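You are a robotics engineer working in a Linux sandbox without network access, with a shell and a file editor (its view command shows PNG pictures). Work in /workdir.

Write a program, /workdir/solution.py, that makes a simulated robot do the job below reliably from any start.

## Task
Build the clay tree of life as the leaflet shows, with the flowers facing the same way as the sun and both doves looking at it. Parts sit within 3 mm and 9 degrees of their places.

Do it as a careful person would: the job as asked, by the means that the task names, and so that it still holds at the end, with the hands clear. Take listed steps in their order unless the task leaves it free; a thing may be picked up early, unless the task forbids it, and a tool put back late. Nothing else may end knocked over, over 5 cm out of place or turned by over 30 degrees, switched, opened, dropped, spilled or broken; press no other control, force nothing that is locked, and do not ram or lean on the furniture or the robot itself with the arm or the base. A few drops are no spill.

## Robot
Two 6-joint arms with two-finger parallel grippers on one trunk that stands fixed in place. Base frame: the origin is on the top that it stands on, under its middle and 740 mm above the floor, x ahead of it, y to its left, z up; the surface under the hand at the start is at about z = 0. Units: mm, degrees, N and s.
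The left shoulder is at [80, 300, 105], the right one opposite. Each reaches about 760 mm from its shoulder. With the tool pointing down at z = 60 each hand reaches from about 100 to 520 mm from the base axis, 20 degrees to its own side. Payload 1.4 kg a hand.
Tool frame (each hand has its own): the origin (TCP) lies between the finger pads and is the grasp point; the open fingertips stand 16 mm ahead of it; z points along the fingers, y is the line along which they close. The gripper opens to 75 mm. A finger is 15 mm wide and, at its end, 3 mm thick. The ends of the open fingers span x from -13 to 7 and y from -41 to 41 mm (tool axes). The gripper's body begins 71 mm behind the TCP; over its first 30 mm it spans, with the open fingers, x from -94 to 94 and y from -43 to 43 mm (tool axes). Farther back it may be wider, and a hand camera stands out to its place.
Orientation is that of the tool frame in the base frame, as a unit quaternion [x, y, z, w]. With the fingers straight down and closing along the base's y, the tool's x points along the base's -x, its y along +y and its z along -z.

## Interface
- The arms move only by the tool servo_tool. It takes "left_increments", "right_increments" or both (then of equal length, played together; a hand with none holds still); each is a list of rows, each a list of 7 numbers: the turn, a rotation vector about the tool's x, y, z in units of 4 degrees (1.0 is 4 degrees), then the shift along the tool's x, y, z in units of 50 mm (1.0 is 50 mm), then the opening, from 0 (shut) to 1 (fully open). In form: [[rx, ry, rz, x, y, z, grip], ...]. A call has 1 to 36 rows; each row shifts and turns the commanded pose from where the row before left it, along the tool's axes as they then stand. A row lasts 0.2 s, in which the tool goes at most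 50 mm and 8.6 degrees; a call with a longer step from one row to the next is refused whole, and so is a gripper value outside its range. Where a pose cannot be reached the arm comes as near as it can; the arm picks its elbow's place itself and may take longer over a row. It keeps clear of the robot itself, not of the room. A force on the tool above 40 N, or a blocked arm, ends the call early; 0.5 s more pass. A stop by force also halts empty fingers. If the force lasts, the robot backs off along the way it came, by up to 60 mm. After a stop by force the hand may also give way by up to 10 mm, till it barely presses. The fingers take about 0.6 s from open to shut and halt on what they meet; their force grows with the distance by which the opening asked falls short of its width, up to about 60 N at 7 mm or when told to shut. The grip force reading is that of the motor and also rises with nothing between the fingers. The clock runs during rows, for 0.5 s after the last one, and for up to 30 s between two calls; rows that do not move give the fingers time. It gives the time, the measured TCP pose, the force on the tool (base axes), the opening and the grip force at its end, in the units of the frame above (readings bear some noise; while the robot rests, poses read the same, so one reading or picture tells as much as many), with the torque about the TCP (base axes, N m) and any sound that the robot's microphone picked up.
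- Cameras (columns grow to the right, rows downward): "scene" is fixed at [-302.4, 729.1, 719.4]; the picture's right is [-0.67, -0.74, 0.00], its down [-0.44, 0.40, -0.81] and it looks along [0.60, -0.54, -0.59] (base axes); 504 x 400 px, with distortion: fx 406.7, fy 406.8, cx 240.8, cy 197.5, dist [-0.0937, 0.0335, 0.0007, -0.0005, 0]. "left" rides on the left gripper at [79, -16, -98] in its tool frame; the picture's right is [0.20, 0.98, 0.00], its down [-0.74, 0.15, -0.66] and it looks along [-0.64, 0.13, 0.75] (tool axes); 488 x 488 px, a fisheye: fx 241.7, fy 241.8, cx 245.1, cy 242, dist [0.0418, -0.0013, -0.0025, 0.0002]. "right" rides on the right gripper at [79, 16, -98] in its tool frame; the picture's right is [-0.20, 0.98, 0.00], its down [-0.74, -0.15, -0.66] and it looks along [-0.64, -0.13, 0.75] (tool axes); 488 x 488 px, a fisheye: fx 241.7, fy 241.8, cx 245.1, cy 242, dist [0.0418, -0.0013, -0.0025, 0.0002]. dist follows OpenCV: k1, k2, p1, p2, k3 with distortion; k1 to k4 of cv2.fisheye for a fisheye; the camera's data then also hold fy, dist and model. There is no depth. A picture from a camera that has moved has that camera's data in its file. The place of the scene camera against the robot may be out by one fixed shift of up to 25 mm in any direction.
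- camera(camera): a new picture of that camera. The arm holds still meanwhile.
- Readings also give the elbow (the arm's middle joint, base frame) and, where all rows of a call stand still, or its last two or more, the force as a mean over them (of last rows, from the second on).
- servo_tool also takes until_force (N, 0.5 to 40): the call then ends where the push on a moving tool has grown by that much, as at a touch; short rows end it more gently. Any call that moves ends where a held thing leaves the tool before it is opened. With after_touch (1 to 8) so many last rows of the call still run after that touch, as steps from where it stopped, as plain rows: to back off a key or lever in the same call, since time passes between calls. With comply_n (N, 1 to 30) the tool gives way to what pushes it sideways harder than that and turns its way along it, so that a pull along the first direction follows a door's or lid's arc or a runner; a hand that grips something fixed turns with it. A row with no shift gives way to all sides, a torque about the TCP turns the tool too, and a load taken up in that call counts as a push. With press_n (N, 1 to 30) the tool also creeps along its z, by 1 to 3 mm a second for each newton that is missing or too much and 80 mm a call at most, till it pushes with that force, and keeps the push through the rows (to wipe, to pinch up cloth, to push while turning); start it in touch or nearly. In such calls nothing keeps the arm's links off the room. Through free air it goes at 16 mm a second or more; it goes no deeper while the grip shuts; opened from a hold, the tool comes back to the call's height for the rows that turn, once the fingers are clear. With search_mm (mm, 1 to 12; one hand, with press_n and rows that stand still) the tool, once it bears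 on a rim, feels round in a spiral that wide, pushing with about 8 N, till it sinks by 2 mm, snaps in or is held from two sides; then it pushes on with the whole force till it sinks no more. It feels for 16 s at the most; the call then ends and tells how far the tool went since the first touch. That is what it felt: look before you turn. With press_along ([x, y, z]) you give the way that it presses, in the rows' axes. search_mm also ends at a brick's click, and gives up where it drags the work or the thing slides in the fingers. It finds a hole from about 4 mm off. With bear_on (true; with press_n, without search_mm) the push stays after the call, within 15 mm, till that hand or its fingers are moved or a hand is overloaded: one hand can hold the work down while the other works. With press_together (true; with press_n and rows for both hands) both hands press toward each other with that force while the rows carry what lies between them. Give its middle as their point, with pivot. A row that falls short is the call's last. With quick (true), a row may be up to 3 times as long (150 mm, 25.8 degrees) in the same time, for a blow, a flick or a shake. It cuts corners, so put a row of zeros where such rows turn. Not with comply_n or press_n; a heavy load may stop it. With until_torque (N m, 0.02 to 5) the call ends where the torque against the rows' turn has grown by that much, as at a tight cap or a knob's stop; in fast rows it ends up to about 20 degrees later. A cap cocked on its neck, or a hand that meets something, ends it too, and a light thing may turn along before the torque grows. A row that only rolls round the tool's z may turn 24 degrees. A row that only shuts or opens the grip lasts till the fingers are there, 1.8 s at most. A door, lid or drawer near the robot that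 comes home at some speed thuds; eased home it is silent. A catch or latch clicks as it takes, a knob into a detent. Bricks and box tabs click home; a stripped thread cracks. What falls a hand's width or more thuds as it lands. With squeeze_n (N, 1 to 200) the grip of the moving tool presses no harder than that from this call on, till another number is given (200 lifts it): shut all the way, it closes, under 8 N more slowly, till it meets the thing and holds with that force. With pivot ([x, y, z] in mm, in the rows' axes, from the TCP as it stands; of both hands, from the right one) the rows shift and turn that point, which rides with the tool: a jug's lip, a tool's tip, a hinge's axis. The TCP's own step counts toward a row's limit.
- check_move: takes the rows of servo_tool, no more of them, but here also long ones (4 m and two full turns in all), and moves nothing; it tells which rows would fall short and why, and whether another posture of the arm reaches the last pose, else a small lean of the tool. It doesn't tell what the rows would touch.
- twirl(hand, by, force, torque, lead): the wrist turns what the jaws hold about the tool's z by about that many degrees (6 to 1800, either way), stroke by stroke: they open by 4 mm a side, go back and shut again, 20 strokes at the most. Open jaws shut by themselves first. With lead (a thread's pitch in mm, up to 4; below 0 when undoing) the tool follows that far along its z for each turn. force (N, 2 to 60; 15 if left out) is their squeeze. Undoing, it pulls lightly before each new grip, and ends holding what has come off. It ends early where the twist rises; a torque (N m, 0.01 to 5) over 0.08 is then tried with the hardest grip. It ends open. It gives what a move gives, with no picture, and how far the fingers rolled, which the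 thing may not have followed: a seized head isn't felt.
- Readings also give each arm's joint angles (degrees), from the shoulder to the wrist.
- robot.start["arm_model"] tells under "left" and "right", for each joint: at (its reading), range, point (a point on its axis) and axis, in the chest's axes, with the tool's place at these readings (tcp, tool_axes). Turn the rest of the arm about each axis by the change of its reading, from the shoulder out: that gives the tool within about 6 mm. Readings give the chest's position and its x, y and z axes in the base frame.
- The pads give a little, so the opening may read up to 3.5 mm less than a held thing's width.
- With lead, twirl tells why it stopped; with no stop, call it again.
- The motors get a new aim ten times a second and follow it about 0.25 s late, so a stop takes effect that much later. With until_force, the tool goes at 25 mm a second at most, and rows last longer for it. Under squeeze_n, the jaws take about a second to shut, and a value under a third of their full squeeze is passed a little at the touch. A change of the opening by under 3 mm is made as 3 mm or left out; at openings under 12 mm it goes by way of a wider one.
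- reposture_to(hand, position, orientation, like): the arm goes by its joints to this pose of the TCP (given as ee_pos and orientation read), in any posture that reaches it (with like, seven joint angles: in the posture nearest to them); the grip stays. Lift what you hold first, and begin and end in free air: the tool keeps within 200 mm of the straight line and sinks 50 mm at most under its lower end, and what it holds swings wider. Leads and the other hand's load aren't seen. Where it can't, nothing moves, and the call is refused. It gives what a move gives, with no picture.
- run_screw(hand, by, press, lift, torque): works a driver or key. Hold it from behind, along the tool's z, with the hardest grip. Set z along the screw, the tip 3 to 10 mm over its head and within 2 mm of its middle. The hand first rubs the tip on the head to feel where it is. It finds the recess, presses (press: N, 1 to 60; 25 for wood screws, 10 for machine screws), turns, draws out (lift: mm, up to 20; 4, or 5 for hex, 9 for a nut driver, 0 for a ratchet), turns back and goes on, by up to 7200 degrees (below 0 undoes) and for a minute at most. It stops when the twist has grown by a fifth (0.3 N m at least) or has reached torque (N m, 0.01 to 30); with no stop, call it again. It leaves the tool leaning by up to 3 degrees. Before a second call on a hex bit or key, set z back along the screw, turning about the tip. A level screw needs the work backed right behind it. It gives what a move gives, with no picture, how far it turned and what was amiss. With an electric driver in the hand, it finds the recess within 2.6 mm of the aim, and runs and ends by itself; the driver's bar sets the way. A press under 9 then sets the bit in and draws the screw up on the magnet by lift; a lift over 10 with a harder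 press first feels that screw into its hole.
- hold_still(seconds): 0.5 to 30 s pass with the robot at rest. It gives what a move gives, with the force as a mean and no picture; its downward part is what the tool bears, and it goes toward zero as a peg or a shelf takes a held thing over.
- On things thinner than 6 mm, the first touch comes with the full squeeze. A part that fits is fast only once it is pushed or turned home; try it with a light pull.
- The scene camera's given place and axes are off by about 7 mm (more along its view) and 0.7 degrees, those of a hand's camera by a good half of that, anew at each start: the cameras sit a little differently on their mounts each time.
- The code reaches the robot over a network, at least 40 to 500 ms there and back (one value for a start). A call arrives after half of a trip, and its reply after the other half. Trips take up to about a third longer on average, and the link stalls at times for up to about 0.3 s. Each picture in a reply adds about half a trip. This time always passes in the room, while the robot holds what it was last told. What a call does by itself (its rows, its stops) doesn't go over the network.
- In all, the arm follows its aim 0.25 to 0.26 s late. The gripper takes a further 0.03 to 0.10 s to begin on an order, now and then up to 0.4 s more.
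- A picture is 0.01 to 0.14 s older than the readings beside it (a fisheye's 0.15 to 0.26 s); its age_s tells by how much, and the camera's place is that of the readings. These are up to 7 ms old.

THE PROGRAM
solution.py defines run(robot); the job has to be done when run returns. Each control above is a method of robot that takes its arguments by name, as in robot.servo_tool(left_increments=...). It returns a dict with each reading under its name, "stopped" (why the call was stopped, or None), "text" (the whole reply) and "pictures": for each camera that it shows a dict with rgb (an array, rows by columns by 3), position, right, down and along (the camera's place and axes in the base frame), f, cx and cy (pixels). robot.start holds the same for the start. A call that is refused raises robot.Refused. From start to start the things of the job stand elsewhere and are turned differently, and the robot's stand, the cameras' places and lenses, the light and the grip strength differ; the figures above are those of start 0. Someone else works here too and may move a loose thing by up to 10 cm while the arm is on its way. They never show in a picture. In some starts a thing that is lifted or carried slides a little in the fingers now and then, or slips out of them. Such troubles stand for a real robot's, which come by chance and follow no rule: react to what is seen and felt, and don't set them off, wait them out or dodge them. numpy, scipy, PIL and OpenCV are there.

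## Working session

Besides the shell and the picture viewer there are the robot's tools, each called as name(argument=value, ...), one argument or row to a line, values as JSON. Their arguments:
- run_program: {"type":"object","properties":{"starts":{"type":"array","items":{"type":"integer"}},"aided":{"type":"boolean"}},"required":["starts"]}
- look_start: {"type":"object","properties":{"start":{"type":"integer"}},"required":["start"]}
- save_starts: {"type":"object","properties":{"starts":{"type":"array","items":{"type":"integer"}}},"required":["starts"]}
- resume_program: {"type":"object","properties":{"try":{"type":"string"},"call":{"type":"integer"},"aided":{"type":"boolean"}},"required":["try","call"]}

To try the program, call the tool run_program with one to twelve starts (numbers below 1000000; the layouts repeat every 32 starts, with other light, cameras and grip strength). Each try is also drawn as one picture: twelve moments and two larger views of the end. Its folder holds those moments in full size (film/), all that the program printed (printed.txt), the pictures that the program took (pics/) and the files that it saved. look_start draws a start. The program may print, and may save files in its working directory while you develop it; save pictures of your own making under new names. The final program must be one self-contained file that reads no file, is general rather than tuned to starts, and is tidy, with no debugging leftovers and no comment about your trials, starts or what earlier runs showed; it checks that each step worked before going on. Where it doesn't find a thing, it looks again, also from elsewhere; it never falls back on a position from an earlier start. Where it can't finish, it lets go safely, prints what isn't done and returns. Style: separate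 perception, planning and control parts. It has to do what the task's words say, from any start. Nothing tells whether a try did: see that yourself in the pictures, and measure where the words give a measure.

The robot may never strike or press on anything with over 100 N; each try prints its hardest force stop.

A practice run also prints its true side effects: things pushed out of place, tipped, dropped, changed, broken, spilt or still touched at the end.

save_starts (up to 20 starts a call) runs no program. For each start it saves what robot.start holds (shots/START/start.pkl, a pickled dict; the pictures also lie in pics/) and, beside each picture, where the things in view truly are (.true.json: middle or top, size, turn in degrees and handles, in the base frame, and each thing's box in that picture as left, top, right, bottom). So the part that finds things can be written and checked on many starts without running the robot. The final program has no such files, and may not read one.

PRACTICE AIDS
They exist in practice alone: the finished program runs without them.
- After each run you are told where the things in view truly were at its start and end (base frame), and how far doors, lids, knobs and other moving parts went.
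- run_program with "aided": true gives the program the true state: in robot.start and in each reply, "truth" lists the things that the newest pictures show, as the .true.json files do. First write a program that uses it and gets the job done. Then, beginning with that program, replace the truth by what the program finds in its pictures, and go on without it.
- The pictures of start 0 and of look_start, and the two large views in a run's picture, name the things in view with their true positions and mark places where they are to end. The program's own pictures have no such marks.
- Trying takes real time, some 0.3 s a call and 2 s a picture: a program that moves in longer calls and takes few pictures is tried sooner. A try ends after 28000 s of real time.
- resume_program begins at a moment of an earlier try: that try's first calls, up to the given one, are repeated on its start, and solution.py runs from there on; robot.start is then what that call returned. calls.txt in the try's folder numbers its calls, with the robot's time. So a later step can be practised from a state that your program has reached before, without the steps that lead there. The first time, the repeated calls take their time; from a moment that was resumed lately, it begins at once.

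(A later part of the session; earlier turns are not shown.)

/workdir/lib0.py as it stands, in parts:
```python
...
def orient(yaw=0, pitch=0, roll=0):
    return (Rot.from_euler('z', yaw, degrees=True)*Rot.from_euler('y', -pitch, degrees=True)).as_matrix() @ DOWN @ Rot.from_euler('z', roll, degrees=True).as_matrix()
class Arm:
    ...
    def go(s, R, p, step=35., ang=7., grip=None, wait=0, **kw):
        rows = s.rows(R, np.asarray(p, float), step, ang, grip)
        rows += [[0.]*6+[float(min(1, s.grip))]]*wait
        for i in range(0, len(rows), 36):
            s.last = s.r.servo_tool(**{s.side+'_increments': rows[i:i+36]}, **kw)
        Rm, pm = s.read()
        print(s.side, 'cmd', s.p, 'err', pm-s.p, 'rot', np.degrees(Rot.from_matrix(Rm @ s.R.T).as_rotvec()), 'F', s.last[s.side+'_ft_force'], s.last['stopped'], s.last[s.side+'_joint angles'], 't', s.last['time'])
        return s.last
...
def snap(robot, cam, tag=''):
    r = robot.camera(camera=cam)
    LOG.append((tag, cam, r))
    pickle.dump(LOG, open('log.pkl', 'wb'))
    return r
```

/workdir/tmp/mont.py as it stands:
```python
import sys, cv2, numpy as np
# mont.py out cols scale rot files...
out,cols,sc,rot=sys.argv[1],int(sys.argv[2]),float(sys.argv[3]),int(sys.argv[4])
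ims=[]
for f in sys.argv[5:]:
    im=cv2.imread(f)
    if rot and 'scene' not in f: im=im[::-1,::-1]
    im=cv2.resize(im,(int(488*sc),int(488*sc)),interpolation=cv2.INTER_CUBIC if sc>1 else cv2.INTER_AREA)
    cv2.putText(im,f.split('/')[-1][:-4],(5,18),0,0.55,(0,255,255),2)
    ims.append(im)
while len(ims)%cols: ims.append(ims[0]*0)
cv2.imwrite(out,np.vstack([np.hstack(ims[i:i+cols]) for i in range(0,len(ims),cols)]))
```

View /workdir/tmp/o.png

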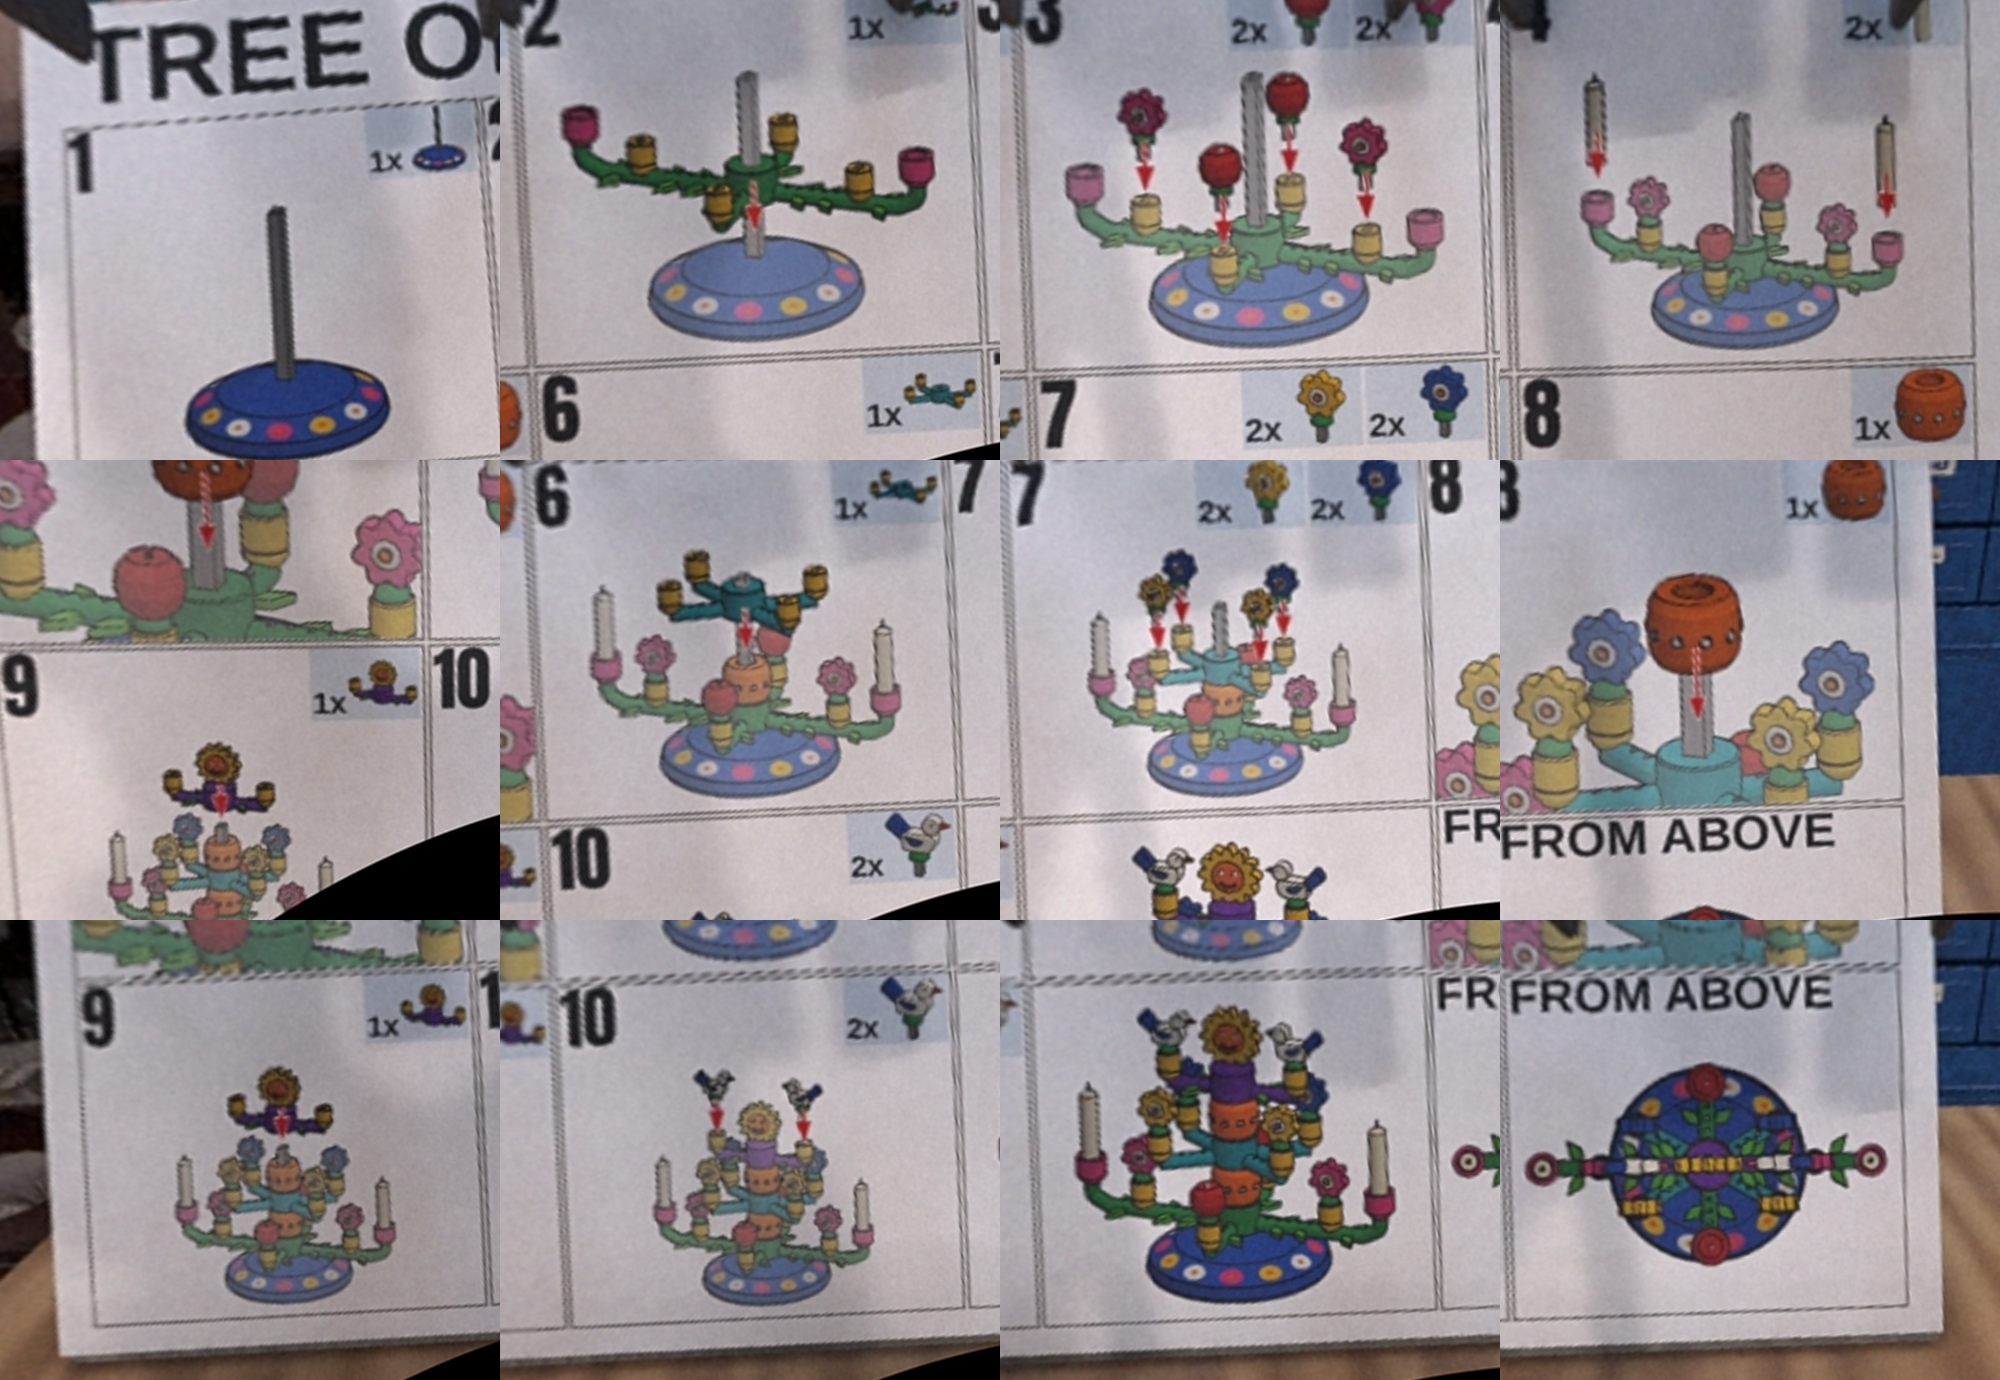

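View /workdir/tmp/o2.png

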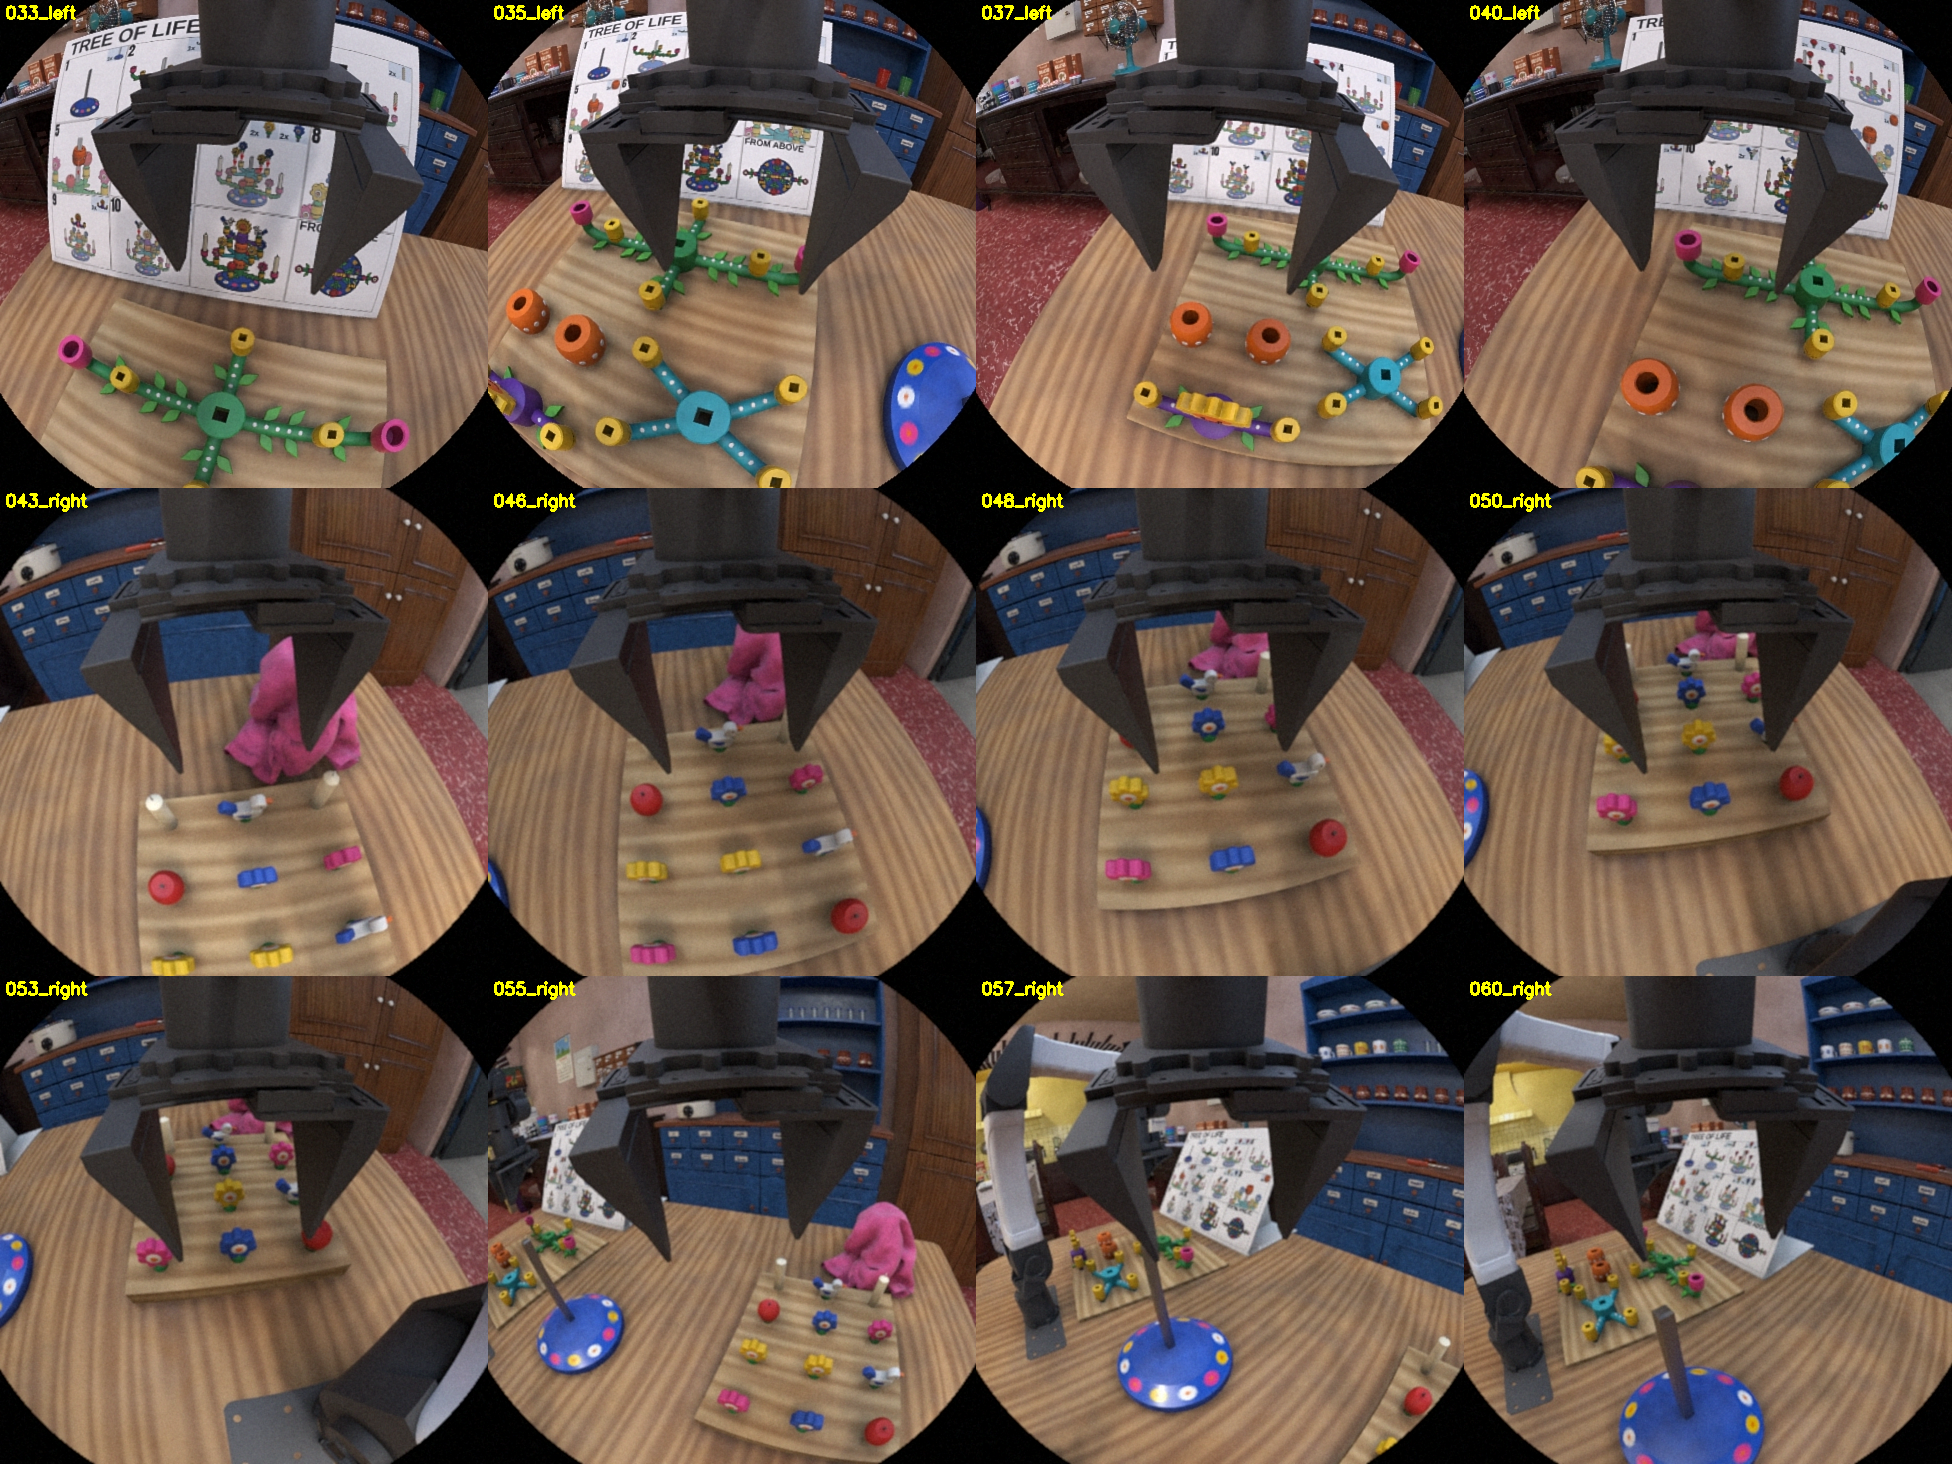

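```bash
cd /workdir; cat > kin0.py <<'E'
import numpy as np
from scipy.spatial.transform import Rotation as Rot
def rodr(v):
    import cv2
    return cv2.Rodrigues(np.asarray(v,float))[0]
class Kin:
    def __init__(s, start, side):
        m = start['arm_model'][side]
        s.idx = [i for i in range(7) if np.linalg.norm(m['axis'][i]) > .5]
        s.at = np.radians(np.array(m['at'])[s.idx]); s.lim = np.radians(np.array(m['range'])[s.idx])
        c = np.array(start['chest position'])
        s.pt = np.array(m['point'])[s.idx] + c; s.ax = np.array(m['axis'])[s.idx]
        s.ax /= np.linalg.norm(s.ax, axis=1)[:, None]
        s.p0 = np.array(m['tcp']) + c; s.R0 = Rot.from_matrix(np.array(m['tool_axes']).T).as_matrix()
    def fk(s, q, jac=False):
        R = np.eye(3); t = np.zeros(3); A = []; P = []
        for i in range(6):
            A.append(R @ s.ax[i]); P.append(R @ s.pt[i] + t)
            Ri = rodr(s.ax[i]*(q[i]-s.at[i]))
            t = R @ (s.pt[i]-Ri @ s.pt[i]) + t; R = R @ Ri
        p = R @ s.p0 + t
        if not jac: return R @ s.R0, p
        A = np.array(A); P = np.array(P)
        return R @ s.R0, p, np.vstack([np.cross(A, p-P).T, A.T]), P
    def ik(s, R, p, q=None):
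        if q is None:
            q = s.at.copy(); d = np.asarray(p)-s.pt[0]; q[0] = np.arctan2(d[1], d[0])*s.ax[0][2]
        q = q.copy()
        for it in range(80):
            Rc, pc, J, _ = s.fk(q, True)
            e = np.r_[p-pc, 200*Rot.from_matrix(R @ Rc.T).as_rotvec()]
            if np.linalg.norm(e) < 0.02: break
            J[3:] *= 200
            dq = np.linalg.solve(J.T @ J + 30*np.eye(6), J.T @ e)
            q += dq*min(1, 0.3/np.abs(dq).max())
        marg = np.degrees(np.minimum(q-s.lim[:, 0], s.lim[:, 1]-q)).min()
        return q, (marg if np.linalg.norm(e) < 0.5 else -99)
E
cat > tmp/a.py <<'E'
import sys,pickle; sys.path.insert(0,'.')
from lib0 import *; from kin0 import *
st=pickle.load(open('shots/1/start.pkl','rb'))
for side in ('left','right'):
    K=Kin(st,side)
    print(side,'margin by z (rows) vs yaw, vertical tool at foot')
    for pitch in (0,10,20,30,-10,-20,-30):
      for z in (40,120,190,230):
        print('pitch',pitch,'z',z,[ (yaw,int(K.ik(orient(yaw,pitch),np.array([220,90,z]))[1])) for yaw in range(-180,180,30)])
E
python3 tmp/a.py | sed 's/[(),]//g'
```

```text
left margin by z rows vs yaw vertical tool at foot
pitch 0 z 40 [-180 0 -150 30 -120 32 -90 31 -60 31 -30 31 0 31 30 32 60 14 90 -18 120 -53 150 -34]
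pitch 0 z 120 [-180 0 -150 13 -120 13 -90 13 -60 13 -30 13 0 13 30 13 60 13 90 -18 120 -53 150 -34]
pitch 0 z 190 [-180 -2 -150 -2 -120 -2 -90 -2 -60 -3 -30 -3 0 -2 30 -2 60 -2 90 -18 120 -53 150 -34]
pitch 0 z 230 [-180 -11 -150 -11 -120 -12 -90 -13 -60 -13 -30 -13 0 -12 30 -12 60 -11 90 -18 120 -53 150 -34]
pitch 10 z 40 [-180 -7 -150 23 -120 35 -90 39 -60 41 -30 40 0 37 30 32 60 7 90 -23 120 -54 150 -38]
pitch 10 z 120 [-180 -7 -150 11 -120 16 -90 20 -60 22 -30 22 0 19 30 14 60 7 90 -23 120 -54 150 -38]
pitch 10 z 190 [-180 -9 -150 -4 -120 0 -90 4 -60 6 -30 6 0 3 30 -1 60 -6 90 -23 120 -54 150 -38]
pitch 10 z 230 [-180 -18 -150 -14 -120 -8 -90 -4 -60 -3 -30 -3 0 -6 30 -11 60 -16 90 -23 120 -54 150 -38]
pitch 20 z 40 [-180 -13 -150 16 -120 38 -90 45 -60 43 -30 44 0 43 30 32 60 0 90 -28 120 -55 150 -41]
pitch 20 z 120 [-180 -13 -150 8 -120 19 -90 28 -60 32 -30 30 0 24 30 13 60 0 90 -28 120 -55 150 -41]
pitch 20 z 190 [-180 -16 -150 -7 -120 3 -90 12 -60 16 -30 15 0 8 30 -2 60 -12 90 -28 120 -55 150 -41]
pitch 20 z 230 [-180 -26 -150 -17 -120 -6 -90 3 -60 7 -30 5 0 -1 30 -11 60 -22 90 -30 120 -55 150 -41]
pitch 30 z 40 [-180 -20 -150 8 -120 39 -90 38 -60 34 -30 36 0 42 30 25 60 -6 90 -33 120 -56 150 -45]
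pitch 30 z 120 [-180 -20 -150 4 -120 20 -90 35 -60 42 -30 39 0 28 30 12 60 -6 90 -33 120 -56 150 -45]
pitch 30 z 190 [-180 -24 -150 -11 -120 5 -90 19 -60 26 -30 24 0 13 30 -3 60 -18 90 -33 120 -56 150 -45]
pitch 30 z 230 [-180 -34 -150 -21 -120 -4 -90 10 -60 18 -30 15 0 3 30 -13 60 -29 90 -39 120 -56 150 -45]
pitch -10 z 40 [-180 4 -150 33 -120 27 -90 23 -60 21 -30 21 0 25 30 30 60 20 90 -13 120 -52 150 -31]
pitch -10 z 120 [-180 4 -150 14 -120 9 -90 5 -60 3 -30 4 0 7 30 12 60 16 90 -13 120 -52 150 -31]
pitch -10 z 190 [-180 3 -150 -1 -120 -6 -90 -10 -60 -12 -30 -12 0 -8 30 -3 60 1 90 -13 120 -52 150 -31]
pitch -10 z 230 [-180 -5 -150 -10 -120 -16 -90 -21 -60 -24 -30 -23 0 -19 30 -13 60 -8 90 -13 120 -52 150 -31]
pitch -20 z 40 [-180 10 -150 33 -120 22 -90 15 -60 11 -30 12 0 18 30 27 60 27 90 -8 120 -51 150 -28]
pitch -20 z 120 [-180 10 -150 14 -120 5 -90 -1 -60 -5 -30 -4 0 1 30 9 60 19 90 -8 120 -51 150 -28]
pitch -20 z 190 [-180 8 -150 -1 -120 -10 -90 -18 -60 -22 -30 -20 0 -14 30 -6 60 3 90 -8 120 -51 150 -28]
pitch -20 z 230 [-180 0 -150 -10 -120 -20 -90 -29 -60 -34 -30 -32 0 -25 30 -15 60 -5 90 -8 120 -51 150 -28]
pitch -30 z 40 [-180 15 -150 32 -120 17 -90 6 -60 1 -30 3 0 11 30 24 60 33 90 -4 120 -50 150 -26]
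pitch -30 z 120 [-180 15 -150 13 -120 0 -90 -9 -60 -14 -30 -12 0 -5 30 6 60 21 90 -4 120 -50 150 -26]
pitch -30 z 190 [-180 12 -150 -2 -120 -15 -90 -25 -60 -31 -30 -29 0 -21 30 -9 60 5 90 -4 120 -50 150 -26]
pitch -30 z 230 [-180 3 -150 -11 -120 -25 -90 -37 -60 -45 -30 -42 0 -31 30 -18 60 -4 90 -4 120 -50 150 -26]
right margin by z rows vs yaw vertical tool at foot
pitch 0 z 40 [-180 11 -150 -20 -120 -53 -90 -37 -60 -4 -30 21 0 17 30 14 60 12 90 13 120 16 150 19]
pitch 0 z 120 [-180 5 -150 -20 -120 -53 -90 -37 -60 -4 -30 3 0 -1 30 -6 60 -11 90 -9 120 -4 150 1]
pitch 0 z 190 [-180 -16 -150 -20 -120 -53 -90 -37 -60 -13 -30 -22 0 -99 30 -99 60 -99 90 -99 120 -99 150 -99]
pitch 0 z 230 [-180 -99 -150 -99 -120 -53 -90 -37 -60 -99 -30 -99 0 -99 30 -99 60 -99 90 -99 120 -99 150 -99]
pitch 10 z 40 [-180 7 -150 -23 -120 -54 -90 -39 -60 -8 -30 18 0 23 30 27 60 29 90 29 120 26 150 21]
pitch 10 z 120 [-180 -1 -150 -23 -120 -54 -90 -39 -60 -8 -30 0 0 5 30 9 60 11 90 10 120 7 150 3]
pitch 10 z 190 [-180 -99 -150 -99 -120 -99 -90 -99 -60 -99 -30 -99 0 -99 30 -99 60 -99 90 -99 120 -99 150 -99]
pitch 10 z 230 [-180 -99 -150 -99 -120 -99 -90 -99 -60 -99 -30 -99 0 -99 30 -99 60 -99 90 -99 120 -99 150 -99]
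pitch 20 z 40 [-180 2 -150 -27 -120 -55 -90 -41 -60 -13 -30 15 0 29 30 40 60 45 90 43 120 35 150 22]
pitch 20 z 120 [-180 -10 -150 -27 -120 -55 -90 -41 -60 -17 -30 -3 0 11 30 22 60 28 90 26 120 17 150 4]
pitch 20 z 190 [-180 -99 -150 -99 -120 -99 -90 -99 -60 -99 -30 -99 0 -11 30 3 60 9 90 7 120 -2 150 -25]
pitch 20 z 230 [-180 -99 -150 -99 -120 -99 -90 -99 -60 -99 -30 -99 0 -99 30 -99 60 -8 90 -14 120 -99 150 -99]
pitch 30 z 40 [-180 -3 -150 -31 -120 -55 -90 -44 -60 -18 -30 10 0 33 30 52 60 61 90 58 120 44 150 22]
pitch 30 z 120 [-180 -22 -150 -99 -120 -99 -90 -99 -60 -99 -30 -8 0 16 30 35 60 43 90 40 120 27 150 4]
pitch 30 z 190 [-180 -99 -150 -99 -120 -99 -90 -99 -60 -99 -30 -99 0 -3 30 18 60 27 90 24 120 9 150 -19]
pitch 30 z 230 [-180 -99 -150 -99 -120 -99 -90 -99 -60 -99 -30 -99 0 -99 30 6 60 16 90 12 120 -4 150 -99]
pitch -10 z 40 [-180 15 -150 -17 -120 -52 -90 -35 -60 -1 -30 23 0 11 30 0 60 -10 90 -6 120 4 150 16]
pitch -10 z 120 [-180 11 -150 -17 -120 -52 -90 -35 -60 -1 -30 5 0 -9 30 -99 60 -99 90 -99 120 -99 150 -1]
pitch -10 z 190 [-180 -7 -150 -17 -120 -52 -90 -35 -60 -1 -30 -16 0 -99 30 -99 60 -99 90 -99 120 -99 150 -99]
pitch -10 z 230 [-180 -99 -150 -17 -120 -52 -90 -35 -60 -14 -30 -99 0 -99 30 -99 60 -99 90 -99 120 -99 150 -99]
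pitch -20 z 40 [-180 18 -150 -16 -120 -52 -90 -34 -60 1 -30 23 0 2 30 -99 60 -99 90 -99 120 -9 150 13]
pitch -20 z 120 [-180 16 -150 -16 -120 -52 -90 -34 -60 1 -30 6 0 -23 30 -99 60 -99 90 -99 120 -99 150 -5]
pitch -20 z 190 [-180 0 -150 -16 -120 -52 -90 -34 -60 1 -30 -13 0 -99 30 -99 60 -99 90 -99 120 -99 150 -99]
pitch -20 z 230 [-180 -14 -150 -16 -120 -52 -90 -34 -60 -2 -30 -99 0 -99 30 -99 60 -99 90 -99 120 -99 150 -99]
pitch -30 z 40 [-180 21 -150 -15 -120 -52 -90 -34 -60 2 -30 23 0 -7 30 -99 60 -99 90 -99 120 -99 150 8]
pitch -30 z 120 [-180 20 -150 -15 -120 -52 -90 -34 -60 2 -30 7 0 -99 30 -99 60 -99 90 -99 120 -99 150 -9]
pitch -30 z 190 [-180 4 -150 -15 -120 -52 -90 -34 -60 2 -30 -11 0 -99 30 -99 60 -99 90 -99 120 -99 150 -99]
pitch -30 z 230 [-180 -6 -150 -15 -120 -52 -90 -34 -60 2 -30 -99 0 -99 30 -99 60 -99 90 -99 120 -99 150 -99]
```

```bash
cd /workdir; cat lib0.py > solution.py; cat >> solution.py <<'E'
def run(robot):
    L = Arm(robot, 'left'); A = Arm(robot, 'right')
    # right gripper posed, left camera looks at it
    A.go(orient(0, 0), [400, -100, 120])
    L.go(orient(-45, 30), [400, 200, 230])
    L.go(orient(-90, 55), [380, 60, 230], wait=1); snap(robot, 'left')
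    L.go(orient(-90, 55), [380, 40, 290], wait=1); snap(robot, 'left')
    A.go(orient(0, 0), [400, -100, 120], grip=0, wait=4); snap(robot, 'left'); snap(robot, 'right')
    L.go(orient(-90, 55), [380, 40, 210], wait=1); snap(robot, 'left')
    L.go(orient(-90, 55), [380, 100, 230], wait=1)
    A.go(orient(-45, 0), [400, -100, 120], grip=0.4, wait=4); snap(robot, 'left'); snap(robot, 'right')
    A.go(orient(-80, 0), [400, -130, 120], grip=0.2, wait=4); snap(robot, 'left'); snap(robot, 'right')
    A.go(orient(0, 0), [400, -130, 120], grip=1, wait=0)
    A.go(orient(90, 0), [380, -130, 120], grip=1, wait=2); snap(robot, 'left'); snap(robot, 'right')
    A.go(orient(90, 0), [380, -130, 120], grip=0.2, wait=4); snap(robot, 'left'); snap(robot, 'right')
    A.go(orient(90, 40), [380, -100, 200], grip=0.4, wait=4); snap(robot, 'left'); snap(robot, 'right')
    snap(robot, 'scene')
E
```

```text
(no output)
```

run_program(
  starts=[3],
  aided=true,
)

```text
start 3: the program ran to its end; ended at 30 s after 29 calls; force stops 0; side effects: none; picture: runs/006_start3/film.png
truly, at the start (base frame, mm): green bough middle [359.0, 389.0, 32.0], turned -88.0 degrees; teal bough middle [222.0, 313.0, 26.0], turned -88.0 degrees; sun crown middle [161.0, 453.0, 48.0], turned -88.0 degrees; orange bead middle [234.0, 499.0, 25.0], turned -88.0 degrees; orange bead middle [237.0, 427.0, 25.0], turned -88.0 degrees; candle middle [387.0, -193.0, 44.0], turned -96.0 degrees; candle middle [371.0, -336.0, 44.0], turned -96.0 degrees; pink flower middle [309.0, -330.0, 34.0], turned -96.0 degrees; pink flower middle [202.0, -173.0, 34.0], turned -96.0 degrees; red clay apple middle [325.0, -186.0, 31.0], turned -96.0 degrees; red clay apple middle [186.0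, -316.0, 31.0], turned -96.0 degrees; yellow flower middle [256.0, -251.0, 34.0], turned -96.0 degrees; yellow flower middle [263.0, -180.0, 34.0], turned -96.0 degrees; blue flower middle [194.0, -244.0, 34.0], turned -96.0 degrees; blue flower middle [317.0, -258.0, 34.0], turned -96.0 degrees; white dove middle [379.0, -265.0, 32.0], turned -96.0 degrees
truly, at the end (base frame, mm): green bough middle [359.0, 389.0, 32.0], turned -88.0 degrees; teal bough middle [222.0, 313.0, 26.0], turned -88.0 degrees; sun crown middle [161.0, 453.0, 48.0], turned -88.0 degrees; orange bead middle [234.0, 499.0, 25.0], turned -88.0 degrees; orange bead middle [237.0, 427.0, 25.0], turned -88.0 degrees; candle middle [387.0, -193.0, 44.0], turned -96.0 degrees; candle middle [371.0, -336.0, 44.0], turned -96.0 degrees; pink flower middle [309.0, -330.0, 34.0], turned -96.0 degrees; pink flower middle [202.0, -173.0, 34.0], turned -96.0 degrees; red clay apple middle [325.0, -186.0, 31.0], turned -96.0 degrees; red clay apple middle [186.0, -316.0, 31.0], turned -96.0 degrees; yellow flower middle [256.0, -251.0, 34.0], turned -96.0 degrees; yellow flower middle [263.0, -180.0, 34.0], turned -96.0 degrees; blue flower middle [194.0, -244.0, 34.0], turned -96.0 degrees; blue flower middle [317.0, -258.0, 34.0], turned -96.0 degrees; white dove middle [379.0, -265.0, 32.0], turned -96.0 degrees
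right cmd [ 400. -100.  120.] err [-0.8  1.3  1.2] rot [ 0.5 -0.3  0.1] F [-0.3, 1.0, 0.2] None [27.6, 38.3, 0.0, 54.1, 87.1, 89.8, 27.5] t 1.9
left cmd [400. 200. 230.] err [-0.7  0.1 -1.5] rot [0.3 0.4 0.4] F [-0.1, 1.0, -1.8] None [12.6, 6.7, 0.0, 75.1, 72.8, 74.8, -28.6] t 4.1
left cmd [380.  60. 230.] err [-0.7  1.6 -1.4] rot [0.6 0.4 0.4] F [-1.3, 0.0, -0.9] None [21.9, 9.9, 0.0, 79.8, 62.5, 41.1, -54.6] t 6.4
left cmd [380.  40. 290.] err [-1.2 -1.5 -0.5] rot [-0.3 -0.3 -0.1] F [-2.1, 0.1, -1.6] None [25.2, 16.4, 0.0, 57.6, 74.5, 42.1, -50.8] t 7.7
right cmd [ 400. -100.  120.] err [-0.8  0.8  0.4] rot [ 0.2 -0.2  0.2] F [-2.4, -0.9, -1.1] None [27.6, 38.5, 0.0, 54.0, 87.2, 89.9, 27.5] t 9.9
left cmd [380.  40. 210.] err [-1.5 -0.8 -1.2] rot [ 0.1  0.3 -0.1] F [1.5, -0.7, 0.8] None [25.2, 10.0, 0.0, 84.9, 54.3, 42.1, -50.7] t 11.4
left cmd [380. 100. 230.] err [ 0.9  0.9 -1.4] rot [ 0.5 -0.   0.5] F [-0.9, 0.0, -1.1] None [15.6, 9.1, 0.0, 80.0, 69.8, 38.5, -63.6] t 12.7
right cmd [ 400. -100.  120.] err [-1.2  0.6 -0.8] rot [-0.1  0.4  0.3] F [0.3, -0.1, -0.2] None [24.6, 31.5, 0.0, 65.6, 83.2, 89.9, 69.2] t 15.5
right cmd [ 400. -130.  120.] err [-0.9  0.6 -0.9] rot [-0.1  0.4  0.2] F [2.2, 0.6, 0.6] None [20.1, 22.1, 0.0, 79.5, 78.9, 90.0, 99.9] t 18.2
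right cmd [ 400. -130.  120.] err [-0.5 -0.3  0.1] rot [ 0.   0.  -0.2] F [-2.7, -1.4, 0.4] None [23.8, 34.6, 0.0, 60.4, 85.0, 90.0, 24.0] t 21.4
right cmd [ 380. -130.  120.] err [-1.1  0.1 -0.7] rot [-0.3  0.3 -0.4] F [-0.9, 0.2, -0.5] None [33.9, 25.6, 0.0, 74.4, 80.4, 90.0, -55.7] t 24.9
right cmd [ 380. -130.  120.] err [-0.8  0.3 -0.6] rot [-0.2  0.2  0. ] F [0.1, 1.0, 0.3] None [33.9, 25.5, 0.0, 74.5, 80.2, 90.1, -56.1] t 27.1
right cmd [ 380. -100.  200.] err [-1.3 -0.2 -0.9] rot [-0.6  0.4 -0. ] F [2.0, 0.4, -0.2] None [21.9, 13.0, 0.0, 76.0, 74.3, 53.8, -62.4] t 29.9
```

```bash
cd /workdir; python3 tmp/mont.py tmp/o2.png 4 1 1 $(ls runs/006_start3/pics/*left.png | tail -9) $(ls runs/006_start3/pics/*right.png | tail -6 | head -3); python3 -c "
import pickle
L=pickle.load(open('runs/006_start3/log.pkl','rb'))
print(L[-1][2].keys()); print(L[-1][2]['truth']); print(L[0][2]['truth'])"; ls runs/006_start3/film
```

```text
dict_keys(['stopped', 'text', 'taken', 'truth', 'pictures'])
[{'name': 'green bough', 'centre': [359.0, 389.0, 32.0], 'size': [270.0, 143.0, 49.0], 'yaw': -88.0, 'tilt': 0, 'foot_top_z': [8.0, 57.0]}, {'name': 'teal bough', 'centre': [222.0, 313.0, 26.0], 'size': [123.0, 81.0, 33.0], 'yaw': -88.0, 'tilt': 0, 'foot_top_z': [9.0, 42.0]}, {'name': 'sun crown', 'centre': [161.0, 453.0, 48.0], 'size': [127.0, 41.0, 77.0], 'yaw': -88.0, 'tilt': 0, 'foot_top_z': [9.0, 86.0]}, {'name': 'orange bead', 'centre': [234.0, 499.0, 25.0], 'size': [40.0, 40.0, 32.0], 'yaw': -88.0, 'tilt': 0, 'foot_top_z': [9.0, 41.0]}, {'name': 'orange bead', 'centre': [237.0, 427.0, 25.0], 'size': [40.0, 40.0, 32.0], 'yaw': -88.0, 'tilt': 0, 'foot_top_z': [9.0, 41.0]}, {'name': 'candle', 'centre': [387.0, -193.0, 44.0], 'size': [14.0, 14.0, 78.0], 'yaw': -96.0, 'tilt': 0, 'foot_top_z':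 [5.0, 83.0]}, {'name': 'candle', 'centre': [371.0, -336.0, 44.0], 'size': [14.0, 14.0, 78.0], 'yaw': -96.0, 'tilt': 0, 'foot_top_z': [5.0, 83.0]}, {'name': 'pink flower', 'centre': [309.0, -330.0, 34.0], 'size': [31.0, 15.0, 51.0], 'yaw': -96.0, 'tilt': 0, 'foot_top_z': [8.0, 59.0]}, {'name': 'pink flower', 'centre': [202.0, -173.0, 34.0], 'size': [31.0, 15.0, 51.0], 'yaw': -96.0, 'tilt': 0, 'foot_top_z': [8.0, 59.0]}, {'name': 'red clay apple', 'centre': [325.0, -186.0, 31.0], 'size': [29.0, 29.0, 45.0], 'yaw': -96.0, 'tilt': 0, 'foot_top_z': [8.0, 53.0]}, {'name': 'red clay apple', 'centre': [186.0, -316.0, 31.0], 'size': [29.0, 29.0, 45.0], 'yaw': -96.0, 'tilt': 0, 'foot_top_z': [8.0, 53.0]}, {'name': 'yellow flower', 'centre': [256.0, -251.0, 34.0], 'size': [31.0, 15.0, 51.0], 'yaw': -96.0, 'tilt': 0, 'foot_top_z': [8.0, 59.0]}, {'name': 'yellow flower', 'centre': [263.0, -180.0, 34.0], 'size': [31.0, 15.0, 51.0], 'yaw': -96.0, 'tilt': 0, 'foot_top_z': [8.0, 59.0]}, {'name': 'blue flower', 'centre': [194.0, -244.0, 34.0], 'size': [31.0, 15.0, 51.0], 'yaw': -96.0, 'tilt': 0, 'foot_top_z': [8.0, 59.0]}, {'name': 'blue flower', 'centre': [317.0, -258.0, 34.0], 'size': [31.0, 15.0, 51.0], 'yaw': -96.0, 'tilt': 0, 'foot_top_z': [8.0, 59.0]}, {'name': 'white dove', 'centre': [379.0, -265.0, 32.0], 'size': [48.0, 15.0, 48.0], 'yaw': -96.0, 'tilt': 0, 'foot_top_z': [8.0, 56.0]}]
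[{'name': 'green bough', 'centre': [359.0, 389.0, 32.0], 'size': [270.0, 143.0, 49.0], 'yaw': -88.0, 'tilt': 0, 'foot_top_z': [8.0, 57.0]}, {'name': 'teal bough', 'centre': [222.0, 313.0, 26.0], 'size': [123.0, 81.0, 33.0], 'yaw': -88.0, 'tilt': 0, 'foot_top_z': [9.0, 42.0]}, {'name': 'sun crown', 'centre': [161.0, 453.0, 48.0], 'size': [127.0, 41.0, 77.0], 'yaw': -88.0, 'tilt': 0, 'foot_top_z': [9.0, 86.0]}, {'name': 'orange bead', 'centre': [234.0, 499.0, 25.0], 'size': [40.0, 40.0, 32.0], 'yaw': -88.0, 'tilt': 0, 'foot_top_z': [9.0, 41.0]}, {'name': 'orange bead', 'centre': [237.0, 427.0, 25.0], 'size': [40.0, 40.0, 32.0], 'yaw': -88.0, 'tilt': 0, 'foot_top_z': [9.0, 41.0]}, {'name': 'candle', 'centre': [387.0, -193.0, 44.0], 'size': [14.0, 14.0, 78.0], 'yaw': -96.0, 'tilt': 0, 'foot_top_z': [5.0, 83.0]}, {'name': 'candle', 'centre': [371.0, -336.0, 44.0], 'size': [14.0, 14.0, 78.0], 'yaw': -96.0, 'tilt': 0, 'foot_top_z': [5.0, 83.0]}, {'name': 'pink flower', 'centre': [309.0, -330.0, 34.0], 'size': [31.0, 15.0, 51.0], 'yaw': -96.0, 'tilt': 0, 'foot_top_z': [8.0, 59.0]}, {'name': 'pink flower', 'centre': [202.0, -173.0, 34.0], 'size': [31.0, 15.0, 51.0], 'yaw': -96.0, 'tilt': 0, 'foot_top_z': [8.0, 59.0]}, {'name': 'red clay apple', 'centre': [325.0, -186.0, 31.0], 'size': [29.0, 29.0, 45.0], 'yaw': -96.0, 'tilt': 0, 'foot_top_z': [8.0, 53.0]}, {'name': 'red clay apple', 'centre': [186.0, -316.0, 31.0], 'size': [29.0, 29.0, 45.0], 'yaw': -96.0, 'tilt': 0, 'foot_top_z': [8.0, 53.0]}, {'name': 'yellow flower', 'centre': [256.0, -251.0, 34.0], 'size': [31.0, 15.0, 51.0], 'yaw': -96.0, 'tilt': 0, 'foot_top_z': [8.0, 59.0]}, {'name': 'yellow flower', 'centre': [263.0, -180.0, 34.0], 'size': [31.0, 15.0, 51.0], 'yaw': -96.0, 'tilt': 0, 'foot_top_z': [8.0, 59.0]}, {'name': 'blue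 flower', 'centre': [194.0, -244.0, 34.0], 'size': [31.0, 15.0, 51.0], 'yaw': -96.0, 'tilt': 0, 'foot_top_z': [8.0, 59.0]}, {'name': 'blue flower', 'centre': [317.0, -258.0, 34.0], 'size': [31.0, 15.0, 51.0], 'yaw': -96.0, 'tilt': 0, 'foot_top_z': [8.0, 59.0]}, {'name': 'white dove', 'centre': [379.0, -265.0, 32.0], 'size': [48.0, 15.0, 48.0], 'yaw': -96.0, 'tilt': 0, 'foot_top_z': [8.0, 56.0]}]
00_0s.png
01_6s.png
02_6s.png
03_11s.png
04_18s.png
05_18s.png
06_25s.png
07_25s.png
08_30s.png
09_30s.png
10_30s.png
11_30s.png
```

View /workdir/tmp/o2.png

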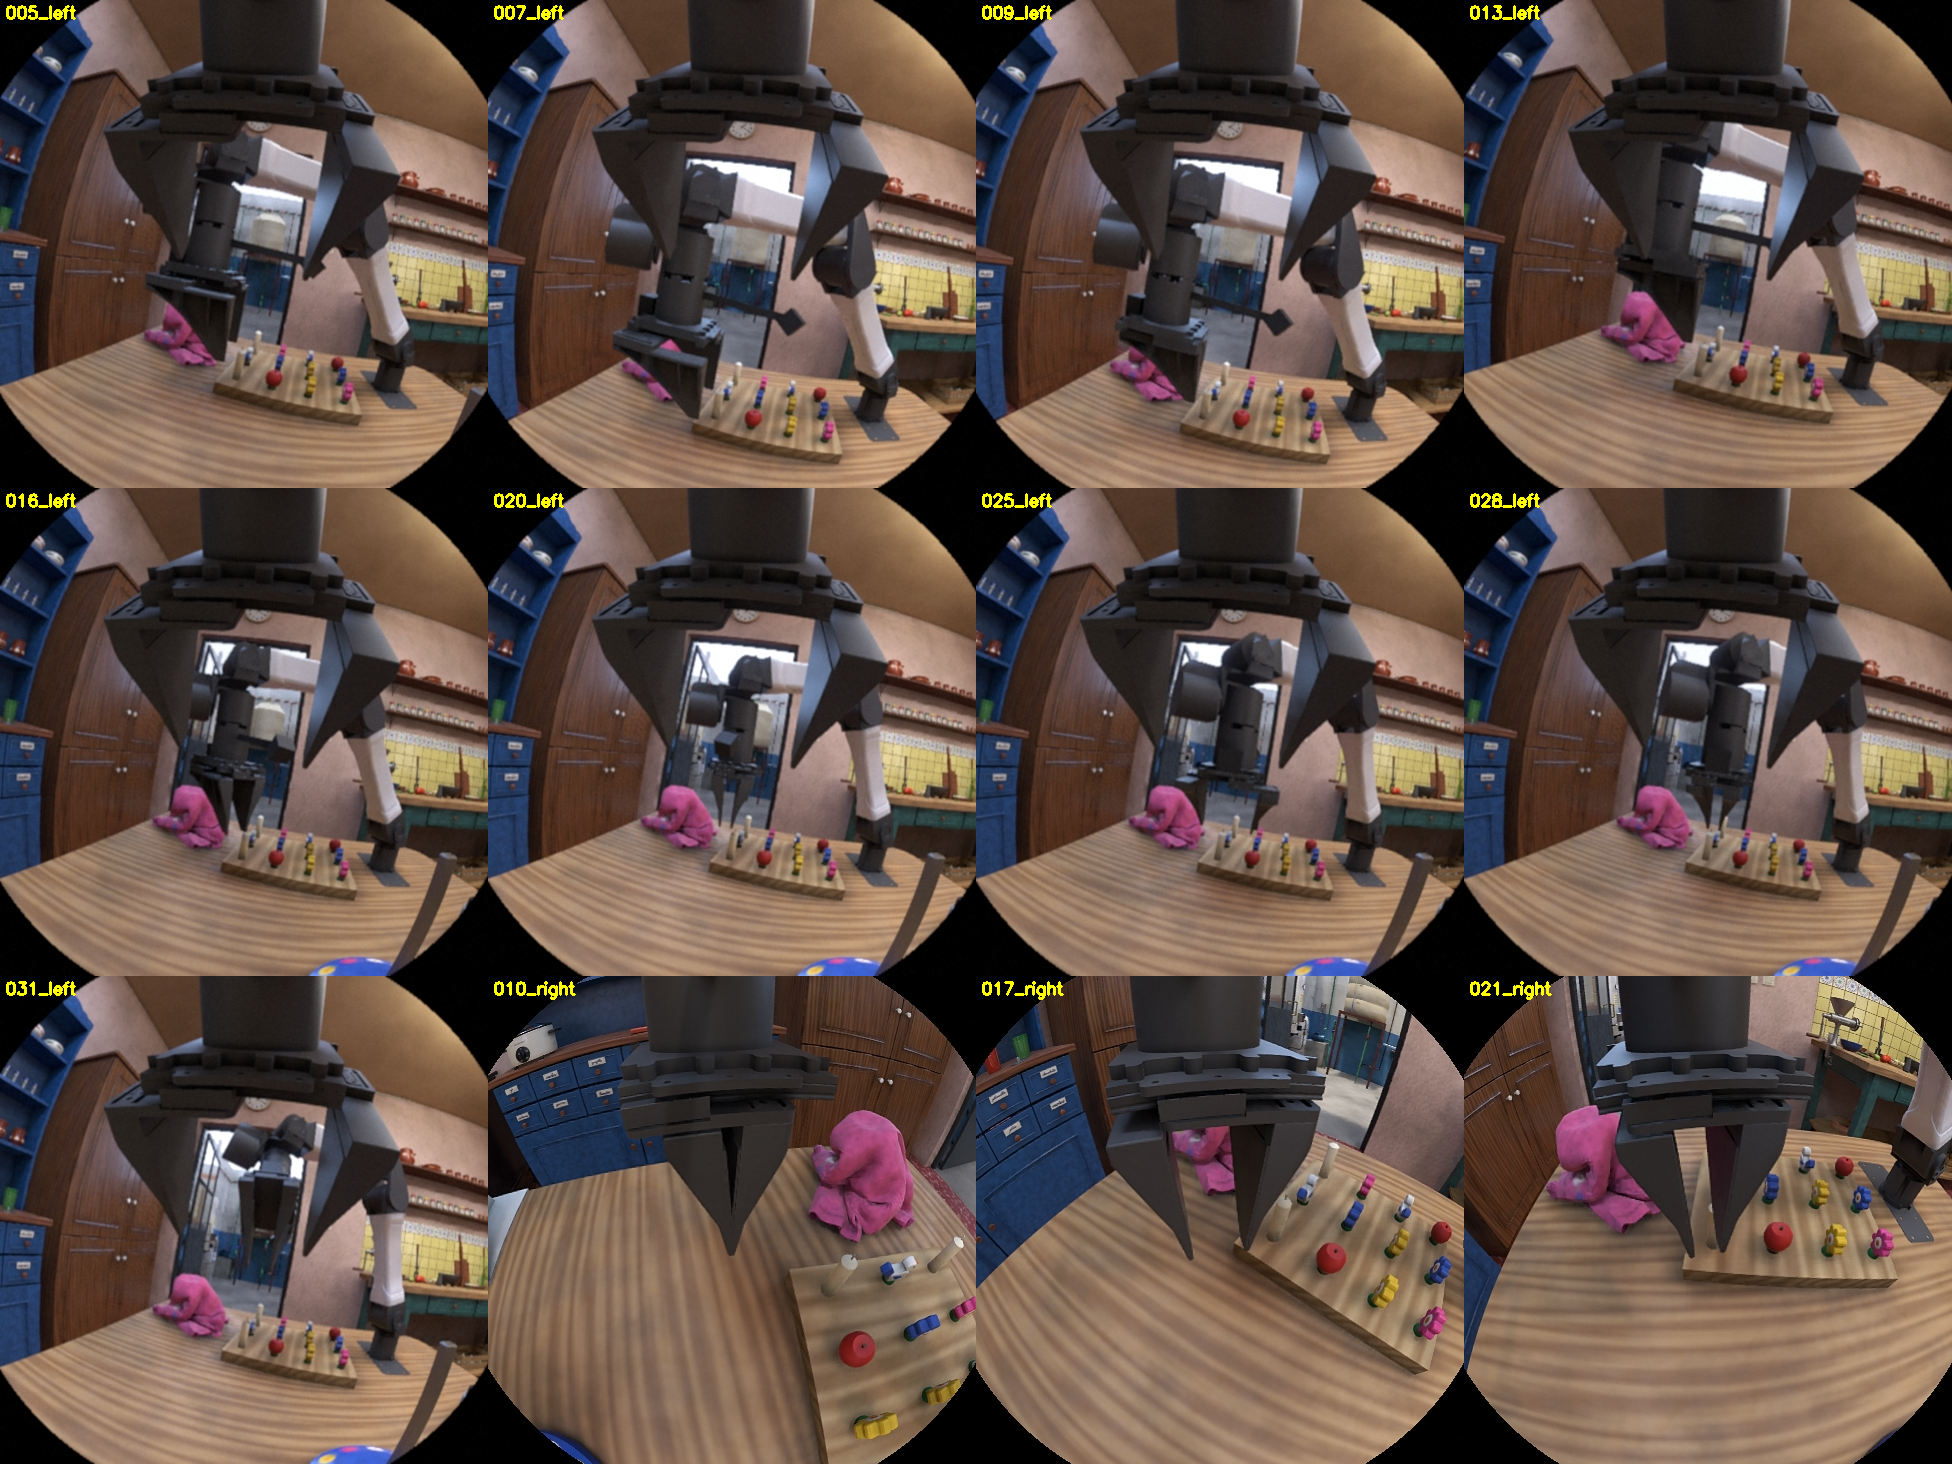

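```bash
cd /workdir; cat > tmp/crop.py <<'E'
import sys, cv2, numpy as np
# crop.py out scale  file:x0,y0,x1,y1 ...  (rotated picture coordinates)
out,sc=sys.argv[1],float(sys.argv[2]); ims=[]
for a in sys.argv[3:]:
    f,b=a.split(':'); x0,y0,x1,y1=map(int,b.split(','))
    im=cv2.imread(f)
    if 'scene' not in f and 'film' not in f: im=im[::-1,::-1]
    im=(255*(im[y0:y1,x0:x1]/255.)**0.75).astype(np.uint8)
    ims.append(cv2.resize(im,None,fx=sc,fy=sc,interpolation=cv2.INTER_CUBIC))
H=max(i.shape[0] for i in ims)
cv2.imwrite(out,np.hstack([np.pad(i,((0,H-i.shape[0]),(0,4),(0,0))) for i in ims]))
E
python3 tmp/crop.py tmp/o.png 2.5 runs/006_start3/pics/007_left.png:100,150,340,440 runs/006_start3/pics/005_left.png:120,120,340,380
```

```text
(no output)
```

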